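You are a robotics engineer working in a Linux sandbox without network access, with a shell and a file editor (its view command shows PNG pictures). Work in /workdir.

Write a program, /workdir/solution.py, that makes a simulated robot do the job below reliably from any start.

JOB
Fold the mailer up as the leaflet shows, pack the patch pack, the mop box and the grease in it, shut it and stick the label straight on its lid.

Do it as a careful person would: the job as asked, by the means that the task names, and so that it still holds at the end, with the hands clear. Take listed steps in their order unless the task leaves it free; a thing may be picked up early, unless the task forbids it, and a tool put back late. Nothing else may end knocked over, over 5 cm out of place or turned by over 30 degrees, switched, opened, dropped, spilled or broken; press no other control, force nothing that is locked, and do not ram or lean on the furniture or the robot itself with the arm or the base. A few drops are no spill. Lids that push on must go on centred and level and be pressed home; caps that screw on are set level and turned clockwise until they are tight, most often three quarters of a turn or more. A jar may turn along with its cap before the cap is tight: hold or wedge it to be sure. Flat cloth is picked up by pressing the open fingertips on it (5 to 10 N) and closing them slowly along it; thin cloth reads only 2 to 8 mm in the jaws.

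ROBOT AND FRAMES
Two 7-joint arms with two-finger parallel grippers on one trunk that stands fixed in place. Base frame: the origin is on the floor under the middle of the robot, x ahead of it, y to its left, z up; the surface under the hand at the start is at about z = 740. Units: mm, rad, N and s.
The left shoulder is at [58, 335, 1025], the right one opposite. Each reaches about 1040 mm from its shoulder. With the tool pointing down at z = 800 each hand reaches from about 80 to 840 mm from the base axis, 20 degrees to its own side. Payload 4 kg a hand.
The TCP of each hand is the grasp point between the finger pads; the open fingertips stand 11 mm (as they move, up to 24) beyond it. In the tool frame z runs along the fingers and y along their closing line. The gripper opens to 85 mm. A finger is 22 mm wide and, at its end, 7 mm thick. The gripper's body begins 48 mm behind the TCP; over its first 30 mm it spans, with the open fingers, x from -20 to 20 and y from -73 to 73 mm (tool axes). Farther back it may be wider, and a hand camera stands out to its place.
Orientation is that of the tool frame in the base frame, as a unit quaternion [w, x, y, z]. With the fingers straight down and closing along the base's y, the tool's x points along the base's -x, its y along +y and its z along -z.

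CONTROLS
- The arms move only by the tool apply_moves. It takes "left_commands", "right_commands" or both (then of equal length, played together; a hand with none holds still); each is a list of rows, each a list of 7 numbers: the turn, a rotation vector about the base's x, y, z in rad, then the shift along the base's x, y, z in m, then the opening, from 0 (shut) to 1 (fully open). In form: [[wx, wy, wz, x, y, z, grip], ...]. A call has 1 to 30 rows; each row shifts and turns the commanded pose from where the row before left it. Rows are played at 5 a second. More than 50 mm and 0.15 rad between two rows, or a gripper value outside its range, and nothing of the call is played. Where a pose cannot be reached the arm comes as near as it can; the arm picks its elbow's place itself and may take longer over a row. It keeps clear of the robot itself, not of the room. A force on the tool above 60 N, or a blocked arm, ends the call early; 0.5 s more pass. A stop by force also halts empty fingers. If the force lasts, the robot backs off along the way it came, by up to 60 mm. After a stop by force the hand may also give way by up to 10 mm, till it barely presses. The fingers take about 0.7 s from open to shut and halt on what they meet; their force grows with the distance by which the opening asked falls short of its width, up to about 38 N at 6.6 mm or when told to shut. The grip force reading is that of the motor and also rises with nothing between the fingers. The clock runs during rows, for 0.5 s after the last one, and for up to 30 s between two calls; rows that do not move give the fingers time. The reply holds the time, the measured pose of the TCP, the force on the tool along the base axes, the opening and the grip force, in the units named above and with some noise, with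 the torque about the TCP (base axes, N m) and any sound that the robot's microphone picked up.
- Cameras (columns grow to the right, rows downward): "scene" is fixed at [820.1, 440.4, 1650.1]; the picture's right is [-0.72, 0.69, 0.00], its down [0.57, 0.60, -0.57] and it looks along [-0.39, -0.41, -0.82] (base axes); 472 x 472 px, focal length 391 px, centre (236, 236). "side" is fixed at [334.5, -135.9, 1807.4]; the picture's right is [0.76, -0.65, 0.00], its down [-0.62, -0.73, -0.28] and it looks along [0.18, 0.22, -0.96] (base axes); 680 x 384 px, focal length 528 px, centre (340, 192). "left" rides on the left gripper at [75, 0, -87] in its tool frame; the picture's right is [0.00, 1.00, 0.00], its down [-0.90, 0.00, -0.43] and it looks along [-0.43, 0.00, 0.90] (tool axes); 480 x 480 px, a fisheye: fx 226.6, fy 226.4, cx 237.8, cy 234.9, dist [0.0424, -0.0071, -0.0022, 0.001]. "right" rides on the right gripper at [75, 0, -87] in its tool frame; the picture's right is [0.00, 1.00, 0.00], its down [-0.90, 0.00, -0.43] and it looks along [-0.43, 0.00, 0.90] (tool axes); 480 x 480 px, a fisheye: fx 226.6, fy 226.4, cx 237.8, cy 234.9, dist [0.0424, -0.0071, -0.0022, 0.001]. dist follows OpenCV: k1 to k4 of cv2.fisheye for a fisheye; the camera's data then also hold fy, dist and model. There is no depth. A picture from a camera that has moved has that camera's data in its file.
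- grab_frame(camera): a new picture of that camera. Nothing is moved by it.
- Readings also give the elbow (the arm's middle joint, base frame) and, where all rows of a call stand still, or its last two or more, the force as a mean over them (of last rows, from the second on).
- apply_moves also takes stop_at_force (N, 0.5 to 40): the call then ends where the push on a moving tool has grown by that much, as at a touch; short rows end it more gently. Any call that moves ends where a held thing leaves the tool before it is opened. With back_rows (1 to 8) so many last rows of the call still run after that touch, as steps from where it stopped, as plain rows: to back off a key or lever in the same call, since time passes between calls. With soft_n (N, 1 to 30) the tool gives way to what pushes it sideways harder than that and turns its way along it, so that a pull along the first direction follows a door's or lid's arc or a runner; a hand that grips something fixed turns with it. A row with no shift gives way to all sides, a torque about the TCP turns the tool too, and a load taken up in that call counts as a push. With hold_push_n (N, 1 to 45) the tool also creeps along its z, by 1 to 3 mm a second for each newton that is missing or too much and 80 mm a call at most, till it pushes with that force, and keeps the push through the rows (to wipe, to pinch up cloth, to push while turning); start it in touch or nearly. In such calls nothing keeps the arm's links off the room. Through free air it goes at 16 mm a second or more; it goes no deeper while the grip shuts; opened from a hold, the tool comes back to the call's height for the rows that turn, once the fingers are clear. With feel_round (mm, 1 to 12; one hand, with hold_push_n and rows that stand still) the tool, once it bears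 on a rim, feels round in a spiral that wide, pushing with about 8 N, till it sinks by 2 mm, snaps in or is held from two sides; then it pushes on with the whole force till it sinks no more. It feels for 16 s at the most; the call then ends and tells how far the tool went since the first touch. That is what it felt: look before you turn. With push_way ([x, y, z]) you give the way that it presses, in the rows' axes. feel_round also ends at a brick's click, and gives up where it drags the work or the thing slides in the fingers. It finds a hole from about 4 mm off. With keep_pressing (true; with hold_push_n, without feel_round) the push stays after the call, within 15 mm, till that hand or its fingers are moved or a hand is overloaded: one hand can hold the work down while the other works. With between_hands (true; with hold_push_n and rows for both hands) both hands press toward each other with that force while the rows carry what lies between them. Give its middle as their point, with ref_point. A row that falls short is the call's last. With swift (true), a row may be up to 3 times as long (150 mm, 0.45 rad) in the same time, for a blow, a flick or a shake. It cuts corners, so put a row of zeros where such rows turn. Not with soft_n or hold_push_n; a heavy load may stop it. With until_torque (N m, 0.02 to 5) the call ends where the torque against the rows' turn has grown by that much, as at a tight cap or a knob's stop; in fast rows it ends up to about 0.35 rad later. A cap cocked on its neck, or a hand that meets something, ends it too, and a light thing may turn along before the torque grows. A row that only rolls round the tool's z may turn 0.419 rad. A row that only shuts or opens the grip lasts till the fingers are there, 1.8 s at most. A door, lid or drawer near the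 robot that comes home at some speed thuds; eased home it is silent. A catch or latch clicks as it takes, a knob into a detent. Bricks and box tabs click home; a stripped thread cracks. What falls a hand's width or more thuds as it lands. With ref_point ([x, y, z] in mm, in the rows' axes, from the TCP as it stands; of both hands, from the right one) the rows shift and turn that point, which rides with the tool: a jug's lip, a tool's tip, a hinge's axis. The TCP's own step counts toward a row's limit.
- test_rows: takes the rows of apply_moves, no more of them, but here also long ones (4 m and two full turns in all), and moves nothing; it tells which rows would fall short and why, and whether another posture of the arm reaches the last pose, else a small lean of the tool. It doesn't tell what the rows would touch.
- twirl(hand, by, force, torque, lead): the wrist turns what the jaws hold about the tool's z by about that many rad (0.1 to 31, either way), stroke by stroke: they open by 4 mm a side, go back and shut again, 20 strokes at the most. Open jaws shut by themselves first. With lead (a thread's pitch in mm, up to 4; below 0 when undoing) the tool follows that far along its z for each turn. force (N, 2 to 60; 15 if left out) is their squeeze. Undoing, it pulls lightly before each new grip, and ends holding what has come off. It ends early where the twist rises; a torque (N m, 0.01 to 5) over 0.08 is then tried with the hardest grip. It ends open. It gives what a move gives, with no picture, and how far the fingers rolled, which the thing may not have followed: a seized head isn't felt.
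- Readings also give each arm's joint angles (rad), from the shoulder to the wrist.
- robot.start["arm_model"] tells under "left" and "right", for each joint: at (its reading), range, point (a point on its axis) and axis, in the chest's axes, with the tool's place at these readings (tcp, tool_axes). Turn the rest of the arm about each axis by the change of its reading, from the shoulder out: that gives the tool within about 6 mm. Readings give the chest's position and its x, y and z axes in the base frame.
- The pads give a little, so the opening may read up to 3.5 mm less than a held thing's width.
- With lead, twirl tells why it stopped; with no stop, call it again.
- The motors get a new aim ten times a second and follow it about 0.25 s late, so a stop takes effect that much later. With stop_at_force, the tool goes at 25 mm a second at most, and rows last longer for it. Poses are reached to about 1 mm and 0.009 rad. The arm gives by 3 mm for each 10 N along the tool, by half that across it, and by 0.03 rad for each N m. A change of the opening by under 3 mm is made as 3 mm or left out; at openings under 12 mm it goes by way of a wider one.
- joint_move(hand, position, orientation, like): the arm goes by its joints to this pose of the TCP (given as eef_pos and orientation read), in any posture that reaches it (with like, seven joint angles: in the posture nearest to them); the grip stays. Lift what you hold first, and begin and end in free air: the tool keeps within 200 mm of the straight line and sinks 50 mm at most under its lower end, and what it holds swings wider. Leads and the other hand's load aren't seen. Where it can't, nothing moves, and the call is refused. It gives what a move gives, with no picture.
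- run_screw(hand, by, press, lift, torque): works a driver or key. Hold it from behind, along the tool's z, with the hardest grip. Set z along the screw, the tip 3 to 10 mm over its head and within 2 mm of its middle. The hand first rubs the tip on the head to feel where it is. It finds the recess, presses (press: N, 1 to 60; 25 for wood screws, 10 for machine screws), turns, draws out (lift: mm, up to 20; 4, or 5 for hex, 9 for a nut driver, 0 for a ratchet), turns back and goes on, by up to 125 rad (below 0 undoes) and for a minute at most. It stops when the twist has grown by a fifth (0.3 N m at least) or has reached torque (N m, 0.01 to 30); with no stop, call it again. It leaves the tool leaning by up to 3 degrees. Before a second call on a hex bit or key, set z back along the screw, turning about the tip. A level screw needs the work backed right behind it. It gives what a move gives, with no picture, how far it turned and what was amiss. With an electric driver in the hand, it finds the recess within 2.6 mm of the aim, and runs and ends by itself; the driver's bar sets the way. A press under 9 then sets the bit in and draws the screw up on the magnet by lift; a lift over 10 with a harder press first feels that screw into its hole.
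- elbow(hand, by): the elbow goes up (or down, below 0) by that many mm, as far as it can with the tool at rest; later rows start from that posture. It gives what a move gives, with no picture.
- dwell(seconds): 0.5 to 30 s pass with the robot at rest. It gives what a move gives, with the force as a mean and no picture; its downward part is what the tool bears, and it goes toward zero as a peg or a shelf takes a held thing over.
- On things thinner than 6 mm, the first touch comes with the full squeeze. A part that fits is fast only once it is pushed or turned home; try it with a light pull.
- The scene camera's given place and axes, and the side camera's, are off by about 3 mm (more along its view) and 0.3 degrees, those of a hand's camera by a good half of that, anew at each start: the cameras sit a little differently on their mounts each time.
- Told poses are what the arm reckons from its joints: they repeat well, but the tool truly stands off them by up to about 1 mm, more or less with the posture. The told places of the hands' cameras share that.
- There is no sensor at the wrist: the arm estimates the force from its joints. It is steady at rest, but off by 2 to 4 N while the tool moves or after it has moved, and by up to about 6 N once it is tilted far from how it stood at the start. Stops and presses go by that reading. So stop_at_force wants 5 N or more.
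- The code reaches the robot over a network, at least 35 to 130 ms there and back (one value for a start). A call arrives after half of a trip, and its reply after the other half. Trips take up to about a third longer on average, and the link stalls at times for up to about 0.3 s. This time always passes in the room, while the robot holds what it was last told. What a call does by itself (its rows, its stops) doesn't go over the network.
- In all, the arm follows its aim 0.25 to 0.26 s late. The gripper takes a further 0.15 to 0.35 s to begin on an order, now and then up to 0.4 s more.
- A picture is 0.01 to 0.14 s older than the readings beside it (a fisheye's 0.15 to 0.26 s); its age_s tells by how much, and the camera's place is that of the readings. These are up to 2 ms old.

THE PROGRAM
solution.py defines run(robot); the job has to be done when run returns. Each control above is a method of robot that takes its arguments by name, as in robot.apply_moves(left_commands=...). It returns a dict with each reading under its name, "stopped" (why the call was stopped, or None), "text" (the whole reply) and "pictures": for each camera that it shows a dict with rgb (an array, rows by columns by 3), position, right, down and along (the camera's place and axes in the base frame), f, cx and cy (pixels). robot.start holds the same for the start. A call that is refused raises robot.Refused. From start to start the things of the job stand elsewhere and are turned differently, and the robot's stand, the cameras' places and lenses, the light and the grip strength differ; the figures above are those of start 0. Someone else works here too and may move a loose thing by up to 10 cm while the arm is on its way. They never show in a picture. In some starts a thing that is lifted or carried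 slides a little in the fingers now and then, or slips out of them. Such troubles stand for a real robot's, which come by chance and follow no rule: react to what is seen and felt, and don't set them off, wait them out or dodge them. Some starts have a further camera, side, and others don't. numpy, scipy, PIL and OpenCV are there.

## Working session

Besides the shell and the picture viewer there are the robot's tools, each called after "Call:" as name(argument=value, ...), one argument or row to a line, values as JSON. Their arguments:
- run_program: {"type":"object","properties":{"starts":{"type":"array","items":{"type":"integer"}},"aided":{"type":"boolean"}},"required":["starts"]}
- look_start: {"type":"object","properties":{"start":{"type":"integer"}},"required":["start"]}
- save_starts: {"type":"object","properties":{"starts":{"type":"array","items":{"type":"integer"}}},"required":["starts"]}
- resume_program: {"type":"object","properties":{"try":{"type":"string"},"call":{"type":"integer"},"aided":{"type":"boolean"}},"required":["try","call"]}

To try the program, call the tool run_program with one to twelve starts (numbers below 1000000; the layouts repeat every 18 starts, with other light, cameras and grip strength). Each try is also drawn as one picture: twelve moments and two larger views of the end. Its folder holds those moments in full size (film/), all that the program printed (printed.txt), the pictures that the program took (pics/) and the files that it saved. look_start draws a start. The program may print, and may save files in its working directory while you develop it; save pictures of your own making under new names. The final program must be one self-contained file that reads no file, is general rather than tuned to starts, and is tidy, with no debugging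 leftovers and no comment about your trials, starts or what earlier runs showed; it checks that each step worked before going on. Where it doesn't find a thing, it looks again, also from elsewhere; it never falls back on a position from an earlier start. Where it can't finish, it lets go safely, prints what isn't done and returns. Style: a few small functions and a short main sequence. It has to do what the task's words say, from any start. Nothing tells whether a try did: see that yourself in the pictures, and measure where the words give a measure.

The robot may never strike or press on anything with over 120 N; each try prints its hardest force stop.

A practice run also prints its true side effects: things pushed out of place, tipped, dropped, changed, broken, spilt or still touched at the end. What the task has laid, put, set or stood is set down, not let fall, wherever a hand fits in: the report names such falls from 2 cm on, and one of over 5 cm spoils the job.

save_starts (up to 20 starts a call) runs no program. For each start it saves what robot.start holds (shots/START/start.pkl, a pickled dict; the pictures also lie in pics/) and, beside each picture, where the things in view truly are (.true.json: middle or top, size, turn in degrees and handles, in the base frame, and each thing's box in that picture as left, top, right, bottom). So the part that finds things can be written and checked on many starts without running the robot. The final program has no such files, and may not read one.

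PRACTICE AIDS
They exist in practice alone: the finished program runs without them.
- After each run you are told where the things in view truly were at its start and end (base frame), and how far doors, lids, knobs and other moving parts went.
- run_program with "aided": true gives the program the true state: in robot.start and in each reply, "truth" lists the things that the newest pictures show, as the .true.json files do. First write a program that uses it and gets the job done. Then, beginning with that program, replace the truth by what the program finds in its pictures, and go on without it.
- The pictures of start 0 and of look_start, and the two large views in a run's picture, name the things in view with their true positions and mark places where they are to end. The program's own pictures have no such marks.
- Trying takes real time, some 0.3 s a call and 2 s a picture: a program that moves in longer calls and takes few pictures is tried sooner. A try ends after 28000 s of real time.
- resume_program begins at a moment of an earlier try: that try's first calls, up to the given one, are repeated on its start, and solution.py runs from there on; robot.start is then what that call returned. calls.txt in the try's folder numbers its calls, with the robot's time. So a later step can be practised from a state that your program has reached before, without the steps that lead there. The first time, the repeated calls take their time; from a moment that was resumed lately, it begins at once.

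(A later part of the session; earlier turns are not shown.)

```bash
cd /workdir && wc -l src/*.py && cat src/a_motion.py src/b_vision.py
```

```text
  244 src/a_motion.py
  254 src/b_vision.py
  268 src/c_bench.py
  267 src/d_fold.py
   67 src/dev.py
   45 src/e_pack.py
  100 src/f_shut.py
  132 src/g_label.py
   84 src/h_main.py
 1461 total
import itertools
import re
from contextlib import contextmanager, suppress
from functools import partial

import cv2
import numpy as np
from scipy import ndimage
from scipy.spatial.transform import Rotation

HANDS = ("left", "right")
SIDE = {"left": -1, "right": 1}
OTHER = {"left": "right", "right": "left"}
X, Y, Z = np.eye(3)


class Trouble(Exception):
    """A step did not go as planned."""


def unit(v):
    v = np.asarray(v, float)
    return v / np.linalg.norm(v)


def turn(axis, degrees):
    return Rotation.from_rotvec(unit(axis) * np.radians(degrees)).as_matrix()


def axes(fingers, camera):
    """Tool axes with the fingers along one direction and the camera toward another."""
    z = unit(fingers)
    x = unit(np.asarray(camera, float) - z * np.dot(camera, z))
    return np.column_stack([x, np.cross(z, x), z])


def lean(u, v, camera):
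    """Tool axes with the fingers down and the hand leaning by these degrees toward +x and +y."""
    return axes(-np.array([np.tan(np.radians(u)), np.tan(np.radians(v)), 1]), camera)


DOWN = axes(-Z, X)


def polar(degrees):
    return np.cos(np.radians(degrees)), np.sin(np.radians(degrees))


def sweep(first, last, step=8):
    return np.linspace(first, last, int(abs(last - first) // step) + 2)


def reach(gap):
    """How far the fingertips stand beyond the TCP at this opening."""
    return np.sqrt(57.5 ** 2 - (gap / 2 - 5.6) ** 2) - 33.2


class Pose:
    """A hand's place: the point between its fingertips, its axes and its opening."""

    def __init__(self, tip, R, gap=0.0):
        self.tip, self.R, self.gap = np.array(tip, float), np.array(R, float), float(gap)

    @property
    def tcp(self):
        return self.tip - self.R[:, 2] * reach(self.gap)

    def shifted(self, by, gap=None):
        return Pose(self.tip + by, self.R, self.gap if gap is None else gap)

    def toward(self, other, share):
        spin = Rotation.from_matrix(other.R @ self.R.T).as_rotvec()
        return Pose(self.tip + share * (other.tip - self.tip),
                    Rotation.from_rotvec(share * spin).as_matrix() @ self.R,
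                    self.gap + share * (other.gap - self.gap))


def angle_between(a, b):
    return np.linalg.norm(Rotation.from_matrix(a @ b.T).as_rotvec())


class Arms:
    """Plays paths of poses and keeps track of what each hand was last told."""

    def __init__(self, robot):
        self.robot, self.reading = robot, robot.start
        self.aim = {hand: self.measured(hand) for hand in HANDS}
        self.camera_shift = {hand: np.zeros(3) for hand in HANDS}
        self.laden, self.clicks = None, 0

    def call(self, control, **arguments):
        try:
            self.reading = getattr(self.robot, control)(**arguments)
        except self.robot.Refused as refusal:
            raise Trouble(str(refusal)) from refusal
        self.clicks += (self.reading.get("heard") or "").count("click")

    def measured(self, hand):
        w, x, y, z = self.reading[hand + "_orientation"]
        R = Rotation.from_quat([x, y, z, w]).as_matrix()
        gap = float(np.clip(self.reading[hand + "_opening"], 0, 85))
        return Pose(self.reading[hand + "_eef_pos"] + R[:, 2] * reach(gap), R, gap)

    def force(self, hand):
        return np.array(self.reading[hand + "_force"])

    def steps(self, paths, speed, spin):
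        """Cuts the hands' paths, leg by leg together, into rows of one fifth of a second."""
        last = {hand: self.aim[hand] for hand in paths}
        rows = []
        for leg in range(max(map(len, paths.values()))):
            goal = {hand: path[min(leg, len(path) - 1)] for hand, path in paths.items()}
            count = max(max(np.linalg.norm(goal[h].tip - last[h].tip) / (speed / 5),
                            np.linalg.norm(goal[h].tcp - last[h].tcp) / 45,
                            angle_between(goal[h].R, last[h].R) / min(0.145, spin / 5),
                            abs(goal[h].gap - last[h].gap) / 22) for h in paths)
            count = max(1, int(np.ceil(count - 1e-6)))
            rows += [{h: last[h].toward(goal[h], (i + 1) / count) for h in paths} for i in range(count)]
            last = goal
        return rows

    def play(self, rows, options):
        """Plays up to thirty rows in one call; returns why it ended early, or None."""
        commands = {}
        for hand in rows[0]:
            chain = [self.aim[hand]] + [row[hand] for row in rows]
            commands[hand + "_commands"] = [
                [*Rotation.from_matrix(b.R @ a.R.T).as_rotvec().tolist(),
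                 *((b.tcp - a.tcp) / 1000).tolist(), float(np.clip(b.gap / 85, 0, 1))]
                for a, b in zip(chain, chain[1:])]
        self.call("apply_moves", **commands, **options)
        short = re.search("out of reach.*", self.reading["text"])
        stopped = self.reading["stopped"] or (short and short.group())
        for hand in rows[0]:
            self.aim[hand] = self.nearest([self.aim[hand]] + [row[hand] for row in rows], hand) if stopped else rows[-1][hand]
        if stopped and "row's line" not in stopped:
            for hand in HANDS:
                self.settle(hand)
        return stopped

    def move(self, paths, speed=200.0, spin=0.72, **options):
        """Moves along {hand: pose or list of poses}; tells whether a touch that was asked for ended it."""
        rows = self.steps({hand: [path] if isinstance(path, Pose) else path for hand, path in paths.items()}, speed, spin)
        while rows:
            stopped = self.play(rows[:30], options)
            if not stopped:
                rows = rows[30:]
            elif "row's line" in stopped:
                return True
            elif "left the tool" in stopped and not self.laden:
                done = int(re.search(r"in row (\d+)", stopped).group(1))
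                rows = self.steps({hand: [row[hand] for row in rows[done - 1:]] for hand in paths}, 1.05 * speed, 1.05 * spin)
            else:
                raise Trouble(stopped)
        return False

    def settle(self, hand):
        """Takes a hand's place anew from the readings."""
        now = self.measured(hand)
        self.aim[hand] = Pose(now.tip, now.R, self.aim[hand].gap)

    def nearest(self, chain, hand):
        """The pose on an interrupted path at which the hand came to rest."""
        now = self.measured(hand)
        fine = [a.toward(b, s) for a, b in zip(chain, chain[1:]) for s in np.linspace(0, 1, 41)]
        return min(fine, key=lambda p: np.linalg.norm(p.tcp - now.tcp) + 60 * angle_between(p.R, now.R))

    def touch(self, hand, pose):
        """Moves slowly toward a pose until the hand meets something; returns how far short of it that was."""
        self.move({hand: pose}, speed=25, stop_at_force=7)
        return np.linalg.norm(self.measured(hand).tip - pose.tip)

    def grip(self, hand, gap):
        """Opens or shuts the fingers where they are; returns the opening that they came to."""
        self.move({hand: [self.aim[hand].shifted(0, gap)] * 4})
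        self.wait()
        return self.reading[hand + "_opening"]

    def press(self, hand, force):
        """Presses down from where the hand is and keeps the push until the hand is moved."""
        self.play([{hand: self.aim[hand]}] * 8, dict(hold_push_n=force, push_way=[0, 0, -1], keep_pressing=True))

    def release(self, hand, height):
        """Lifts a pressing hand."""
        self.move({hand: self.aim[hand].shifted(height * Z)})
        self.settle(hand)

    def swing(self, hand, pose, like):
        """Takes a hand to a pose by its joints, in the posture nearest to these joint angles."""
        now = self.aim[hand]
        if np.allclose(pose.tip, now.tip, atol=1) and angle_between(pose.R, now.R) < 0.02:
            return
        pose = pose.shifted(0, now.gap)
        x, y, z, w = Rotation.from_matrix(pose.R).as_quat()
        self.call("joint_move", hand=hand, position=pose.tcp.tolist(), orientation=[w, x, y, z], like=like)
        if self.reading["stopped"]:
            self.settle(hand)
            raise Trouble(self.reading["stopped"])
        self.aim[hand] = pose

    def go_home(self, *hands, upright=False, yaw=0.0):
        """Takes hands to high places before their shoulders with the elbows up."""
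        for hand in hands:
            s = SIDE[hand]
            R = turn(Z, yaw) @ DOWN if upright else lean(0, -25 * s, s * Y)
            like = [-0.1, 0.3, -0.4, 1.5, 0.1, 1.3, np.radians(s * yaw) - 0.3] if upright else [0.33, 0.42, 0.6, 1.7, -0.7, 1.3, 2.1]
            self.swing(hand, Pose([500, -230 * s, 1040 if upright else 980], R), like)

    def wait(self, seconds=0.5):
        self.call("dwell", seconds=seconds)

    def look(self, *hands):
        """The views of these hands' cameras, once they are at rest."""
        self.wait()
        return [View(self.robot.grab_frame(camera=hand)["pictures"][hand], self.camera_shift[hand]) for hand in hands]

    def let_go(self):
        """Sets down what is carried, opens the fingers a little and lifts both hands clear."""
        hand, self.laden = self.laden, None
        if hand and self.measured(hand).gap > 10:
            self.touch(hand, self.aim[hand].shifted(-80 * Z))
        for hand in HANDS:
            self.settle(hand)
            if self.aim[hand].tip[2] < 975:
                self.grip(hand, min(85, self.measured(hand).gap + 10))
                back = self.aim[hand].shifted(-50 * self.aim[hand].R[:, 2])
                self.move({hand: [back, back.shifted(max(0, 900 - back.tip[2]) * Z)]}, speed=80)


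class Frame:
    """The mailer's frame: u to its right, v toward its lid, w up from the table."""

    def __init__(self, x, y, z, yaw):
        self.origin, self.yaw = np.array([x, y, z], float), float(yaw)
        self.R = turn(Z, yaw)

    def point(self, p):
        return self.origin + np.asarray(p, float) @ self.R.T

    def local(self, p):
        return (np.asarray(p, float) - self.origin) @ self.R

    def pose(self, tip, R, gap=0.0):
        return Pose(self.point(tip), self.R @ R, gap)


# ---------------------------------------------------------------- seeing

TINTS = {"card": (18, 41, 0.35), "grease": (41, 60, 0.6), "patch pack": (85, 165, 0.18), "mop box": (195, 245, 0.38)}
SIZES = {"patch pack": (85, 50, 18), "mop box": (90, 40, 17), "grease": (85, 28, 20)}
LABEL_HEIGHT = 75.6
CELL = 4.0
GRID = np.stack(np.meshgrid(np.arange(200, 960, CELL), np.arange(-700, 700, CELL), indexing="ij"), -1)


class View:
    """A picture from a hand's camera, with its colours balanced on the black gripper and the grey table."""

    def __init__(self, picture, shift):
        self.picture, self.shift = picture, shift
        self.axes = np.array([picture["right"], picture["down"], picture["along"]]).T
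        rgb = cv2.GaussianBlur(picture["rgb"].astype(np.float32), (0, 0), 0.8)
        palm = rgb[390:470, 200:280].mean((0, 1)) + 1
        rgb /= (palm / palm[1]) ** 0.75
        high, low = rgb.max(2), rgb.min(2)
        grey = (high - low < 0.13 * high) & (high > 0.6 * np.percentile(high, 90))
        rgb /= np.median(rgb[grey], 0).astype(np.float32) if grey.any() else 150
        self.hue, self.saturation, self.light = cv2.split(cv2.cvtColor(rgb, cv2.COLOR_RGB2HSV))

    def project(self, points):
        p = self.picture
        x, y, z = np.moveaxis((points - np.array(p["position"])) @ self.axes - self.shift, -1, 0)
        radius = np.hypot(x, y) + 1e-9
        angle = np.minimum(np.arctan2(radius, z), 1.5)
        bent = angle * np.polyval([*p["dist"][::-1], 1], angle ** 2) / radius
        return np.stack([p["cx"] + p["f"] * bent * x, p["cy"] + p["fy"] * bent * y], -1)

    def sample(self, image, points):
        pixels = self.project(points).astype(np.float32)
        return cv2.remap(image.astype(np.float32), pixels[..., 0], pixels[..., 1], cv2.INTER_LINEAR)

    def plan(self, image, z):
        """The image as seen from above on the table's grid, for things at this height."""
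        return self.sample(image, np.dstack([GRID, np.full(GRID.shape[:2], z)]))

    def tint(self, name):
        """For each pixel, 1 where it has this colour, -1 where it has not and 0 where it is too dark to tell or enclosed by it."""
        if name == "white":
            return np.clip((self.light - 0.8) / 0.25, -1, 1) * (self.saturation < 0.2) * (self.light > 0.05)
        first, last, full = TINTS["card" if name == "paper" else name]
        share = self.saturation * (self.hue > first) * (self.hue < last) / full
        tint = np.clip(4 * share - 2, -1, 1) * np.clip((self.light - 0.22) / 0.15, 0, 1)
        if name == "paper":
            return -tint
        enclosed = ndimage.binary_erosion(ndimage.binary_fill_holes(ndimage.binary_dilation(tint > 0, iterations=3)), iterations=5)
        return np.where(enclosed, np.maximum(tint, 0), tint)


def outline(corners, step=25):
    """The corners of a polygon, with points between them so that its sides can bend in a picture."""
    corners = np.array(corners, float)
    return np.vstack([np.linspace(a, b, int(np.linalg.norm(b - a) // step) + 1, endpoint=False)
                      for a, b in zip(corners, np.roll(corners, -1, 0))])


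def rectangle(u0, u1, v0, v1, w=0.0):
    return outline([(u0, v0, w), (u1, v0, w), (u1, v1, w), (u0, v1, w)])


def cuboid(length, width, height):
    foot = np.array([(-1, -1, 0), (1, -1, 0), (1, 1, 0), (-1, 1, 0)]) * [length / 2, width / 2, 0]
    top = foot + height * Z
    return [outline(top)] + [outline([foot[i - 1], foot[i], top[i], top[i - 1]]) for i in range(4)]


class Match:
    """Rates how well a shape covers one colour in some views, and finds its best figures."""

    def __init__(self, views, tint, shape, rim=False):
        self.views, self.shape, self.rim = views, shape, rim
        self.tints = [cv2.resize(view.tint(tint), None, fx=2, fy=2) for view in views]

    def rate(self, figures):
        """The sum of the colour over the shape, and over how many pixels it could be seen."""
        faces = self.shape(figures)
        ends = np.cumsum([len(face) for face in faces])[:-1]
        total = seen = 0.0
        for view, tint in zip(self.views, self.tints):
            pixels = 2 * view.project(np.vstack(faces)) + 0.5
            low = np.clip(pixels.min(0), 0, len(tint) - 2).astype(int)
            part = tint[low[1]:, low[0]:][tuple(slice(int(n) + 2) for n in np.maximum(pixels.max(0) - low, 0)[::-1])]
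            cover = np.zeros(part.shape, np.float32)
            for index, face in enumerate(np.split(np.round((pixels - low) * 16).astype(np.int32), ends)):
                cv2.fillPoly(cover, [face], -1 if self.rim and index == 0 else 1, shift=4)
            cover *= part
            total, seen = total + cover.sum(), seen + np.abs(cover).sum()
        return total, seen

    def best(self, guesses):
        return max(guesses, key=lambda guess: self.rate(guess)[0])

    def fit(self, guess, steps, cost=0):
        """Improves the figures named in steps, at a cost for each step from the guess; returns them and the share that fits."""
        best, score = dict(guess), self.rate(guess)[0]
        for scale in 0.5 ** np.arange(7):
            for _ in range(12):
                before = score
                for name, sign in itertools.product(steps, (1, -1)):
                    trial = {**best, name: best[name] + sign * scale * steps[name]}
                    rating = self.rate(trial)[0] - cost * sum(abs(trial[key] - guess[key]) / steps[key] for key in steps)
                    if rating > score:
                        best, score = trial, rating
                if score == before:
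                    break
        total, seen = self.rate(best)
        return best, total / (seen + 50)


def frame_of(figures):
    return Frame(figures["x"], figures["y"], figures["z"], figures["yaw"])


def figures_of(frame):
    return dict(zip("xyz", frame.origin), yaw=frame.yaw)


def blobs(mask):
    """The points of the table's grid in each connected part of the mask, the largest first."""
    count, labels = cv2.connectedComponents(cv2.morphologyEx(mask.astype(np.uint8), cv2.MORPH_CLOSE, np.ones((3, 3))))
    return sorted((GRID[labels == i] for i in range(1, count)), key=len, reverse=True)


def mirrored(half):
    return half + [(-u, v) for u, v in half[::-1]]


def blank_panels():
    """Each panel of the blank: its parent, a point on its crease, the crease's axis and its outline."""
    panels = {"floor": (None, (0, 56.5), -X, mirrored([(98.3, -56.5), (98.3, 56.5)])),
              "front": ("floor", (0, -56.5), -X, mirrored([(95, -56.5), (95, -114)])),
              "back": ("floor", (0, 56.5), X, mirrored([(95, 56.5), (95, 114.6)])),
              "lid": ("back", (0, 114.6), X, mirrored([(87, 114.6), (87, 224.3)])),
              "tuck": ("lid", (0, 224.3), X, mirrored([(82, 224.3), (81, 262), (77, 271), (67, 276.5)]))}
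    ear = [(95, 59), (147.5, 59), (147.5, 97), (124, 110), (95, 112.5)]
    for hand, s in SIDE.items():
        for name, parent, corners in (
                ("front ear", "front", [(u, -v) for u, v in ear]), ("back ear", "back", ear),
                ("outer", "floor", [(98.3, -58.5), (156.4, -58.5), (156.4, 58.5), (98.3, 58.5)]),
                ("top", hand + " outer", [(156.4, -58.5), (163.1, -58.5), (163.1, 58.5), (156.4, 58.5)]),
                ("inner", hand + " top", [(163.1, -54), (220.3, -51), (220.3, 51), (163.1, 54)]),
                ("wing", "lid", [(87, 118), (100, 122), (115, 134), (128, 150), (136, 167), (136, 201), (87, 217)])):
            panels[f"{hand} {name}"] = (parent, (s * corners[0][0], 0), -s * Y, [(s * u, v) for u, v in corners])
    return {name: (parent, np.array([*point, 1.4]), axis, outline([(u, v, 0) for u, v in corners]))
            for name, (parent, point, axis, corners) in panels.items()}


PANELS = blank_panels()


def mailer_faces(figures):
    """Both faces of every panel, for a place and the angles of the creases."""
    frame = frame_of(figures)
    placed, faces = {None: (frame.R, frame.origin)}, []
    for name, (parent, point, axis, corners) in PANELS.items():
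        R, shift = placed[parent]
        if figures.get(name):
            fold = turn(axis, figures[name])
            R, shift = R @ fold, shift + R @ (point - fold @ point)
        placed[name] = R, shift
        faces += [(corners + w * Z) @ R.T + shift for w in (0, 2.8)]
    return faces


def find_blank(views, z):
    """The figures of the flat blank, wherever it lies, or None."""
    match = Match(views, "card", mailer_faces)
    parts = blobs(sum(view.plan(view.tint("card"), z + 2) for view in views) > 0.3)
    guesses = [dict(zip("xyz", [*part.mean(0), z] - turn(Z, yaw) @ [0, 57, 0]), yaw=yaw) for part in parts[:2] for yaw in range(-180, 180, 12)]
    figures, share = match.fit(match.best(guesses), dict(x=12, y=12, yaw=4)) if guesses else (None, 0)
    return figures if share > 0.85 else None


def camera_shifts(views, blank):
    """How far each hand's camera sits off its told place, from where the views (left and right by turns) show the blank."""
    rows, offsets = [np.diag([0, 0] + [0.3] * 6)], [np.zeros(8)]
    for index, view in enumerate(views):
        figures, share = Match([view], "card", mailer_faces).fit(blank, dict(x=3, y=3, yaw=0.5))
        points = np.vstack(mailer_faces(figures))
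        seen = view.sample(view.tint("card"), 0.97 * points[None] + 0.03 * points.mean(0))[0] > 0.5
        if share > 0.85 and seen.mean() > 0.4:
            rays = points[seen] - view.picture["position"]
            row = np.eye(2, 8)
            row[:, 2 + index % 2 * 3:][:, :3] = np.c_[-np.eye(2), (rays[:, :2] / rays[:, 2:]).mean(0)] @ view.axes
            rows.append(row)
            offsets.append((frame_of(figures).point([0, 57, 0]) - frame_of(blank).point([0, 57, 0]))[:2])
    return np.linalg.lstsq(np.vstack(rows), np.concatenate(offsets), rcond=None)[0][2:].reshape(2, 3)


def fit_item(views, name, place):
    """The frame of an item near this one, with its long side along u, and the share of it that fits."""
    def faces(figures):
        return [frame_of(figures).point(face) for face in cuboid(*SIZES[name] + np.clip(figures["blur"], 0, 5) * (X + Y))]

    figures, share = Match(views, name, faces).fit(dict(figures_of(place), blur=2), dict(x=6, y=6, yaw=8, blur=1))
    return frame_of(figures), share


def find_item(views, name, z):
    """The frame of an item on the table or in the tray, which may be hidden in one of the views, or None."""
    length, width, height = SIZES[name]
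    for part in blobs(np.max([view.plan(view.tint(name), z + height) for view in views], 0) > 0.5)[:4]:
        if 0.35 < len(part) * CELL ** 2 / (length * width) < 3:
            u, v = np.linalg.svd(part - part.mean(0), full_matrices=False)[2][0]
            for some in [views] + [[view] for view in views]:
                place, share = fit_item(some, name, Frame(*part.mean(0), z, np.degrees(np.arctan2(v, u))))
                if share > 0.6:
                    return place
    return None


def fit_label(views, place):
    """The frame of the label near this one, by its white back half on the dark feeder, and the share that fits."""
    faces = [rectangle(-57, 57, -2, 55), rectangle(-45, 45, -2, 30)]
    match = Match(views, "white", lambda figures: [frame_of(figures).point(face) for face in faces], rim=True)
    figures, share = match.fit(figures_of(place), dict(x=4, y=4, yaw=4))
    return frame_of(figures), share


def find_label(views, z):
    """The frame of the label on its feeder, or None."""
    u, v = np.meshgrid(np.arange(-60, 61, 8.0), np.arange(0, 81, 8.0))
    white = (np.abs(u) < 45) & (v < 30)
    weight = np.where(white, 1 / white.sum(), -1 / (~white).sum())
    plans = [view.plan(view.tint("white"), z + LABEL_HEIGHT) for view in views]
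    best = (0, None)
    for yaw in range(-150, -29, 8):
        cells = np.round(np.stack([u, v], -1) @ turn(Z, yaw)[:2, :2].T / CELL).astype(int) + 26
        kernel = np.zeros((53, 53), np.float32)
        np.add.at(kernel, (cells[..., 0], cells[..., 1]), weight)
        rating = sum(cv2.filter2D(plan, -1, kernel, borderType=cv2.BORDER_CONSTANT) for plan in plans)
        if rating.max() > best[0]:
            best = rating.max(), Frame(*GRID.reshape(-1, 2)[rating.argmax()], z + LABEL_HEIGHT, yaw)
    place, share = fit_label(views, best[1]) if best[1] else (None, 0)
    return place if share > 0.6 else None


def bare_table(views, z):
    """The cells of the grid on which some view shows nothing but the table."""
    bare = np.zeros(GRID.shape[:2], bool)
    for view in views:
        shade = np.log(cv2.GaussianBlur(view.light, (0, 0), 1) + 0.05)
        slope = np.hypot(cv2.Sobel(shade, -1, 1, 0), cv2.Sobel(shade, -1, 0, 1)) / 8
        plain = (slope < 0.025) & (view.saturation < 0.09) & (view.light > 0.5)
        count, labels = cv2.connectedComponents((view.plan(plain, z) > 0.5).astype(np.uint8), connectivity=4)
        for i in range(1, count):
            if (labels == i).sum() * CELL ** 2 > 160 ** 2 and GRID[labels == i][:, 0].min() < 560:
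                bare |= labels == i
    return bare
```

```bash
cd /workdir && cat src/c_bench.py
```

```text
# ---------------------------------------------------------------- the bench

TABLE = 740.0


def paint(polygons, margin):
    """The cells of the grid under these polygons or within a margin of them."""
    mask = np.zeros(GRID.shape[:2], np.uint8)
    for polygon in polygons:
        cv2.fillPoly(mask, [np.round((polygon[:, 1::-1] - GRID[0, 0, ::-1]) / CELL).astype(np.int32)], 1)
    return cv2.distanceTransform(1 - mask, cv2.DIST_L2, 5) <= margin / CELL


def fits(mask, length, width):
    """The cells round which a rectangle, this long in x and this wide in y, lies within the mask."""
    kernel = np.ones([2 * round(size / CELL / 2) + 1 for size in (length, width)], np.uint8)
    return cv2.erode(mask.astype(np.uint8), kernel, borderValue=0) > 0


def footprint(name, place):
    return place.point(cuboid(*SIZES[name])[0])


class Bench:
    """What is known of the table and of the things on it."""

    def __init__(self, arms):
        self.arms, self.locked = arms, set()
        views = [View(arms.robot.start["pictures"][hand], arms.camera_shift[hand]) for hand in HANDS]
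        for upright in (False, True):
            arms.go_home(*HANDS, upright=upright)
            views += arms.look(*HANDS)
        self.z = self.feel_table(frame_of(self.seek("blank", find_blank, TABLE, views)))
        for hand, shift in zip(HANDS, camera_shifts(views, self.seek("blank", find_blank, self.z, views))):
            arms.camera_shift[hand][:] = shift
        self.mailer = self.seek("blank", find_blank, self.z, views)
        self.label = self.seek("label", find_label, self.z, views[-2:])
        self.items = {name: self.seek(name, partial(find_item, name=name), self.z, views[-2:]) for name in SIZES}
        self.map_table(bare_table(views, self.z))

    @property
    def box(self):
        return frame_of(self.mailer)

    def seek(self, what, find, z, views=None):
        """Finds a thing in these views, or else by looking down from one place after another."""
        found = views and find(views, z=z)
        for x, y in ((500, 230), (600, 330), (400, 330), (580, 150), (None, None)):
            if found:
                return found
            if x is None:
                raise Trouble(f"the {what} is not to be seen")
            self.arms.go_home(*HANDS, upright=True)
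            self.arms.move({hand: Pose([x, -SIDE[hand] * y, 1040], DOWN, self.arms.aim[hand].gap) for hand in HANDS})
            found = find(self.arms.look(*HANDS), z=z)

    def feel_table(self, blank):
        """The height of the table, from a light touch on the blank."""
        arms, hand = self.arms, "left" if blank.origin[1] > 0 else "right"
        arms.move({hand: [Pose(blank.point([0, 20, height]), DOWN) for height in (120, 14)]})
        arms.press(hand, 8)
        if arms.force(hand)[2] < 4:
            arms.press(hand, 8)
        z = arms.measured(hand).tip[2] - 2.8
        arms.release(hand, 120)
        return z

    def map_table(self, bare):
        """Marks the room that the table offers, and chooses the place where the blank is to be folded."""
        x, y = GRID[:, 0, 0], GRID[0, :, 1]
        loose = mailer_faces(self.mailer) + [footprint(*item) for item in self.items.items()]
        room = ndimage.binary_opening(ndimage.binary_closing(bare | paint(loose, 16), iterations=2), iterations=5)
        labels = ndimage.label(room)[0]
        front = np.median(x[bare.argmax(0)][bare.any(0)])
        self.room = (labels == np.bincount(labels[room]).argmax()) & (GRID[..., 0] > front)
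        feeder, edge = self.label.point(rectangle(-60, 60, -30, 112))[:, 1].max(), GRID[self.room][:, 1].min()
        self.middle = np.clip(max(feeder + 275, edge + 525), 0, 65)
        back = x[(x > 560) & ~fits(self.room, 0, 170)[:, np.abs(y - self.middle).argmin()]].min(initial=x[-1])
        self.goal = Frame(np.clip(470, front + 70, back - 300), self.middle, self.z, -90)

    def off_feeder(self, points):
        """How far the nearest of these points is from the feeder and its label, seen from above."""
        beyond = np.abs(self.label.local(points)[..., None, :2] - [(0, 0), (0, 53)]) - [(45, 30), (60, 59)]
        return np.linalg.norm(np.maximum(beyond, 0), axis=-1).min()

    def locate(self, angles={}, implied={}):
        """Looks at the mailer from both sides, expecting some creases to have turned to these angles and others with them."""
        before = dict.fromkeys(angles, 0) | self.mailer
        halfway = {name: (before[name] + angle) / 2 for name, angle in angles.items()}
        steps = dict(x=4, y=4, yaw=3, **{name: 12 for name in before if name in angles or name == "back"})
        for upright in (False, True):
            self.arms.go_home(*HANDS, upright=upright)
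            match = Match(self.arms.look(*HANDS), "card", mailer_faces)
            for spread in ([0], range(-100, 101, 25)):
                guesses = [{**before, **change, "x": before["x"] + dx, "y": before["y"] + dy}
                           for change in (angles | implied, halfway, {}) for dx in spread for dy in spread]
                figures, share = match.fit(match.best(guesses), steps, cost=200)
                note('locate', figures=figures, share=share, views=(match.views, dict(self.mailer), angles))  #D
                if share > 0.85:
                    self.mailer = figures
                    return
        raise Trouble("the mailer is not to be seen")


# ---------------------------------------------------------------- moving the items

def item_grip(place, gap, height=0.0):
    """The pose of a hand round an item that lies in this frame; the camera is toward +u."""
    return place.pose([10, 0, 4 + height], DOWN, gap)


def knuckle_room(bench, name, place):
    """How far the knuckles of a hand round this item would be from the feeder."""
    span = SIZES[name][1] / 2 + 48
    return bench.off_feeder(place.point(rectangle(-4, 24, -span, span)))


def push_clear(bench, hand, name, place):
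    """Pushes an item along its length until a hand can take it without touching the feeder."""
    arms, (length, width, _) = bench.arms, SIZES[name]
    away = -np.sign(place.local(bench.label.point([0, 41, 0]))[1])
    for tilt, distance, way in itertools.product((0, 15), range(20, 220, 10), (1, -1)):
        R = place.R @ lean(0, tilt * away, -away * Y)
        end = Frame(*place.point([way * distance, 0, 0]), place.yaw)
        start, stop = (frame.point([-way * (length / 2 + 12 + play), 0, 6]) for frame, play in ((place, 9), (end, 0)))
        knuckles = np.linspace(start + 55 * unit(start - stop), stop + 55 * unit(stop - start)) - 70 * R[:, 2]
        if knuckle_room(bench, name, end) > 20 and bench.off_feeder(knuckles) > 25 and bench.room[paint([footprint(name, end)], 5)].all():
            arms.move({hand: [Pose(start + 110 * Z, R), Pose(start + 25 * Z, R)]})
            arms.touch(hand, Pose(start, R))
            arms.move({hand: Pose(stop, R)}, speed=60)
            arms.move({hand: [Pose(stop + lift * Z + 6 * unit(start - stop), R) for lift in (0, 110)]})
            bench.items[name] = end
            return
    raise Trouble(f"there is no room for a hand at the {name}")


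def come_over(bench, name):
    """Brings a hand close over an item, looking twice on the way; returns the hand and the item's frame."""
    arms, gap = bench.arms, SIZES[name][1] + 24
    for _ in range(6):
        place = bench.items[name]
        hand = "left" if place.origin[1] > 30 else "right"
        place = Frame(*place.origin, SIDE[hand] * ((SIDE[hand] * place.yaw + 25) % 180 - 25))
        arms.go_home(OTHER[hand])
        arms.go_home(hand, upright=True, yaw=place.yaw)
        arms.move({hand: Pose([500, place.origin[1], 1000], place.R @ DOWN, gap)})
        for height in (110, 26):
            arms.move({hand: item_grip(place, gap, height)})
            seen, share = fit_item(arms.look(hand), name, place)
            note(f'over {height}', item=(name, seen), share=share)  #D
            if share < 0.5 or np.linalg.norm(seen.origin - place.origin) > 12:
                arms.move({hand: [item_grip(place, gap, 110), Pose([500, place.origin[1], 1000], place.R @ DOWN, gap)]})
                bench.items[name] = bench.seek(name, partial(find_item, name=name), bench.z)
                break
            place = seen
            if knuckle_room(bench, name, place) < 7:
                push_clear(bench, hand, name, place)
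                break
        else:
            return hand, place
    raise Trouble(f"the {name} does not stay where it is")


def pick(bench, name):
    """Takes hold of an item; returns the hand and the item's frame."""
    arms, width = bench.arms, SIZES[name][1]
    hand, place = come_over(bench, name)
    bench.items[name] = place
    arms.move({hand: item_grip(place, width + 24, 20)})
    if arms.touch(hand, item_grip(place, width + 24)) > 5:
        raise Trouble(f"the fingers do not pass the {name}")
    arms.grip(hand, width + 3)
    if not 14 < arms.grip(hand, 0) < width + 5:
        raise Trouble(f"the {name} is not between the fingers")
    arms.laden = hand
    return hand, place


def carry_item(bench, hand, stops):
    """Carries the held item through stops of (x, y, height, yaw)."""
    bench.arms.move({hand: [item_grip(Frame(x, y, bench.z, yaw), 0, height) for x, y, height, yaw in stops]})


def set_down(arms, hand, place):
    """Lowers the held item into this frame and lets go of it."""
    if arms.touch(hand, item_grip(place, 0, -0.5)) > 10:
        raise Trouble("something is in the way of the held thing")
    arms.laden = None
    arms.grip(hand, arms.measured(hand).gap + 7)


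def lane(bench, y):
    """The nearest y at which a carried item is clear of the things beside the mailer."""
    return np.clip(y, bench.middle - 175, bench.middle + 175)


def needed_room(bench):
    """The cells that the mailer and the hands will sweep."""
    shift = bench.goal.point(PIVOT) - bench.box.point(PIVOT)
    shape = mailer_faces(bench.mailer)[::2] + [bench.box.point(rectangle(-175, 175, -87, 87))]
    swept = paint([face + share * shift for face in shape for share in np.linspace(0, 1, 8)], 10)
    return swept | (np.abs(GRID[..., 1] - bench.middle + 7) < 243)


def parking_place(bench, name, needed):
    """The nearest place beside the mailer's room where an item can lie along x and be taken up again."""
    (length, width, _), here = SIZES[name], bench.items[name].origin
    others = paint([footprint(*item) for item in bench.items.items() if item[0] != name], 0)
    shoulder = [60, 330 if here[1] > 30 else -330]
    free = (fits(~needed, length + 16, width + 16) & fits(~others, length + 40, width + 70)
            & (np.abs(np.linalg.norm(GRID - shoulder, axis=-1) - 480) < 215) & (GRID[..., 1] * shoulder[1] > 0))
    passable = fits(bench.room, length + 20, width + 20)
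    for margin in (110, 50):
        for i, j in sorted(np.argwhere(free & fits(bench.room, 70, width + margin)), key=lambda cell: np.linalg.norm(GRID[tuple(cell)] - here[:2])):
            x, y = GRID[i, j]
            way = (GRID[i, :, 1] - y) * (GRID[i, :, 1] - lane(bench, y)) <= 0
            if passable[i, way].all() and min(knuckle_room(bench, name, Frame(x, y, bench.z, yaw)) for yaw in (0, 180)) > 15:
                return x, y
    raise Trouble(f"there is no free place for the {name}")


def park(bench, name, needed):
    """Moves an item out of the mailer's way."""
    hand, place = pick(bench, name)
    (x0, y0, _), (x, y) = place.origin, parking_place(bench, name, needed)
    yaw = 180 * round(place.yaw / 180)
    bench.items[name] = spot = Frame(x, y, bench.z, yaw)
    by = lane(bench, y0)
    carry_item(bench, hand, [(x0, y0, 27, place.yaw), (x0, by, 27, place.yaw), (x, by, 27, yaw), (x, y, 27, yaw)])
    set_down(bench.arms, hand, spot)
    bench.arms.move({hand: bench.arms.aim[hand].shifted(110 * Z)})


# ---------------------------------------------------------------- moving the blank

PIVOT = np.array([0, 45, 0])


def in_notch(box, corner, play, height=0):
    """The pose of a shut hand in the notch between an ear and a side flap."""
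    extent = np.abs(box.R.T @ DOWN)[:2, :2] @ [11, 7.3]
    return Pose(box.point([*(corner * ([147.5, 58.5] + extent + play)), height]), DOWN)


def slide_blank(bench):
    """Slides the blank to its place with a hand in each of two opposite notches, and turns it by up to a quarter."""
    arms, box = bench.arms, bench.box
    off = (box.yaw - bench.goal.yaw + 180) % 360 - 180
    yaws = sweep(box.yaw, box.yaw - off + (90 * np.sign(off) if abs(off) > 95 else 0), 5)
    frames = [box] + [Frame(*(bench.goal.point(PIVOT) - turn(Z, yaw) @ PIVOT), yaw) for yaw in yaws]

    def room(corner):
        left, right = (np.array([in_notch(frame, SIDE[hand] * corner, 0).tip for frame in frames]) for hand in HANDS)
        farthest = np.linalg.norm(np.vstack([left - [60, 330, 0], right - [60, -330, 0]])[:, :2], axis=1).max()
        return min((left - right)[:, 1].min(), 2 * bench.off_feeder(np.vstack([left, right])), 830 - farthest)

    corner = max(np.array([(1, 1), (1, -1), (-1, 1), (-1, -1)]), key=room)

    def both(*stops):
        return {hand: [in_notch(frame, SIDE[hand] * corner, play, height) for frame, play, height in stops] for hand in HANDS}

    arms.go_home(*HANDS, upright=True)
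    arms.move(both((box, 8, 90), (box, 8, 25)))
    arms.move(both((box, 8, 0), (box, 0.5, 0)), speed=40)
    arms.move(both(*[(frame, 0.5, 0) for frame in frames]), speed=90)
    arms.move(both((frames[-1], 8, 0), (frames[-1], 8, 90)))
```

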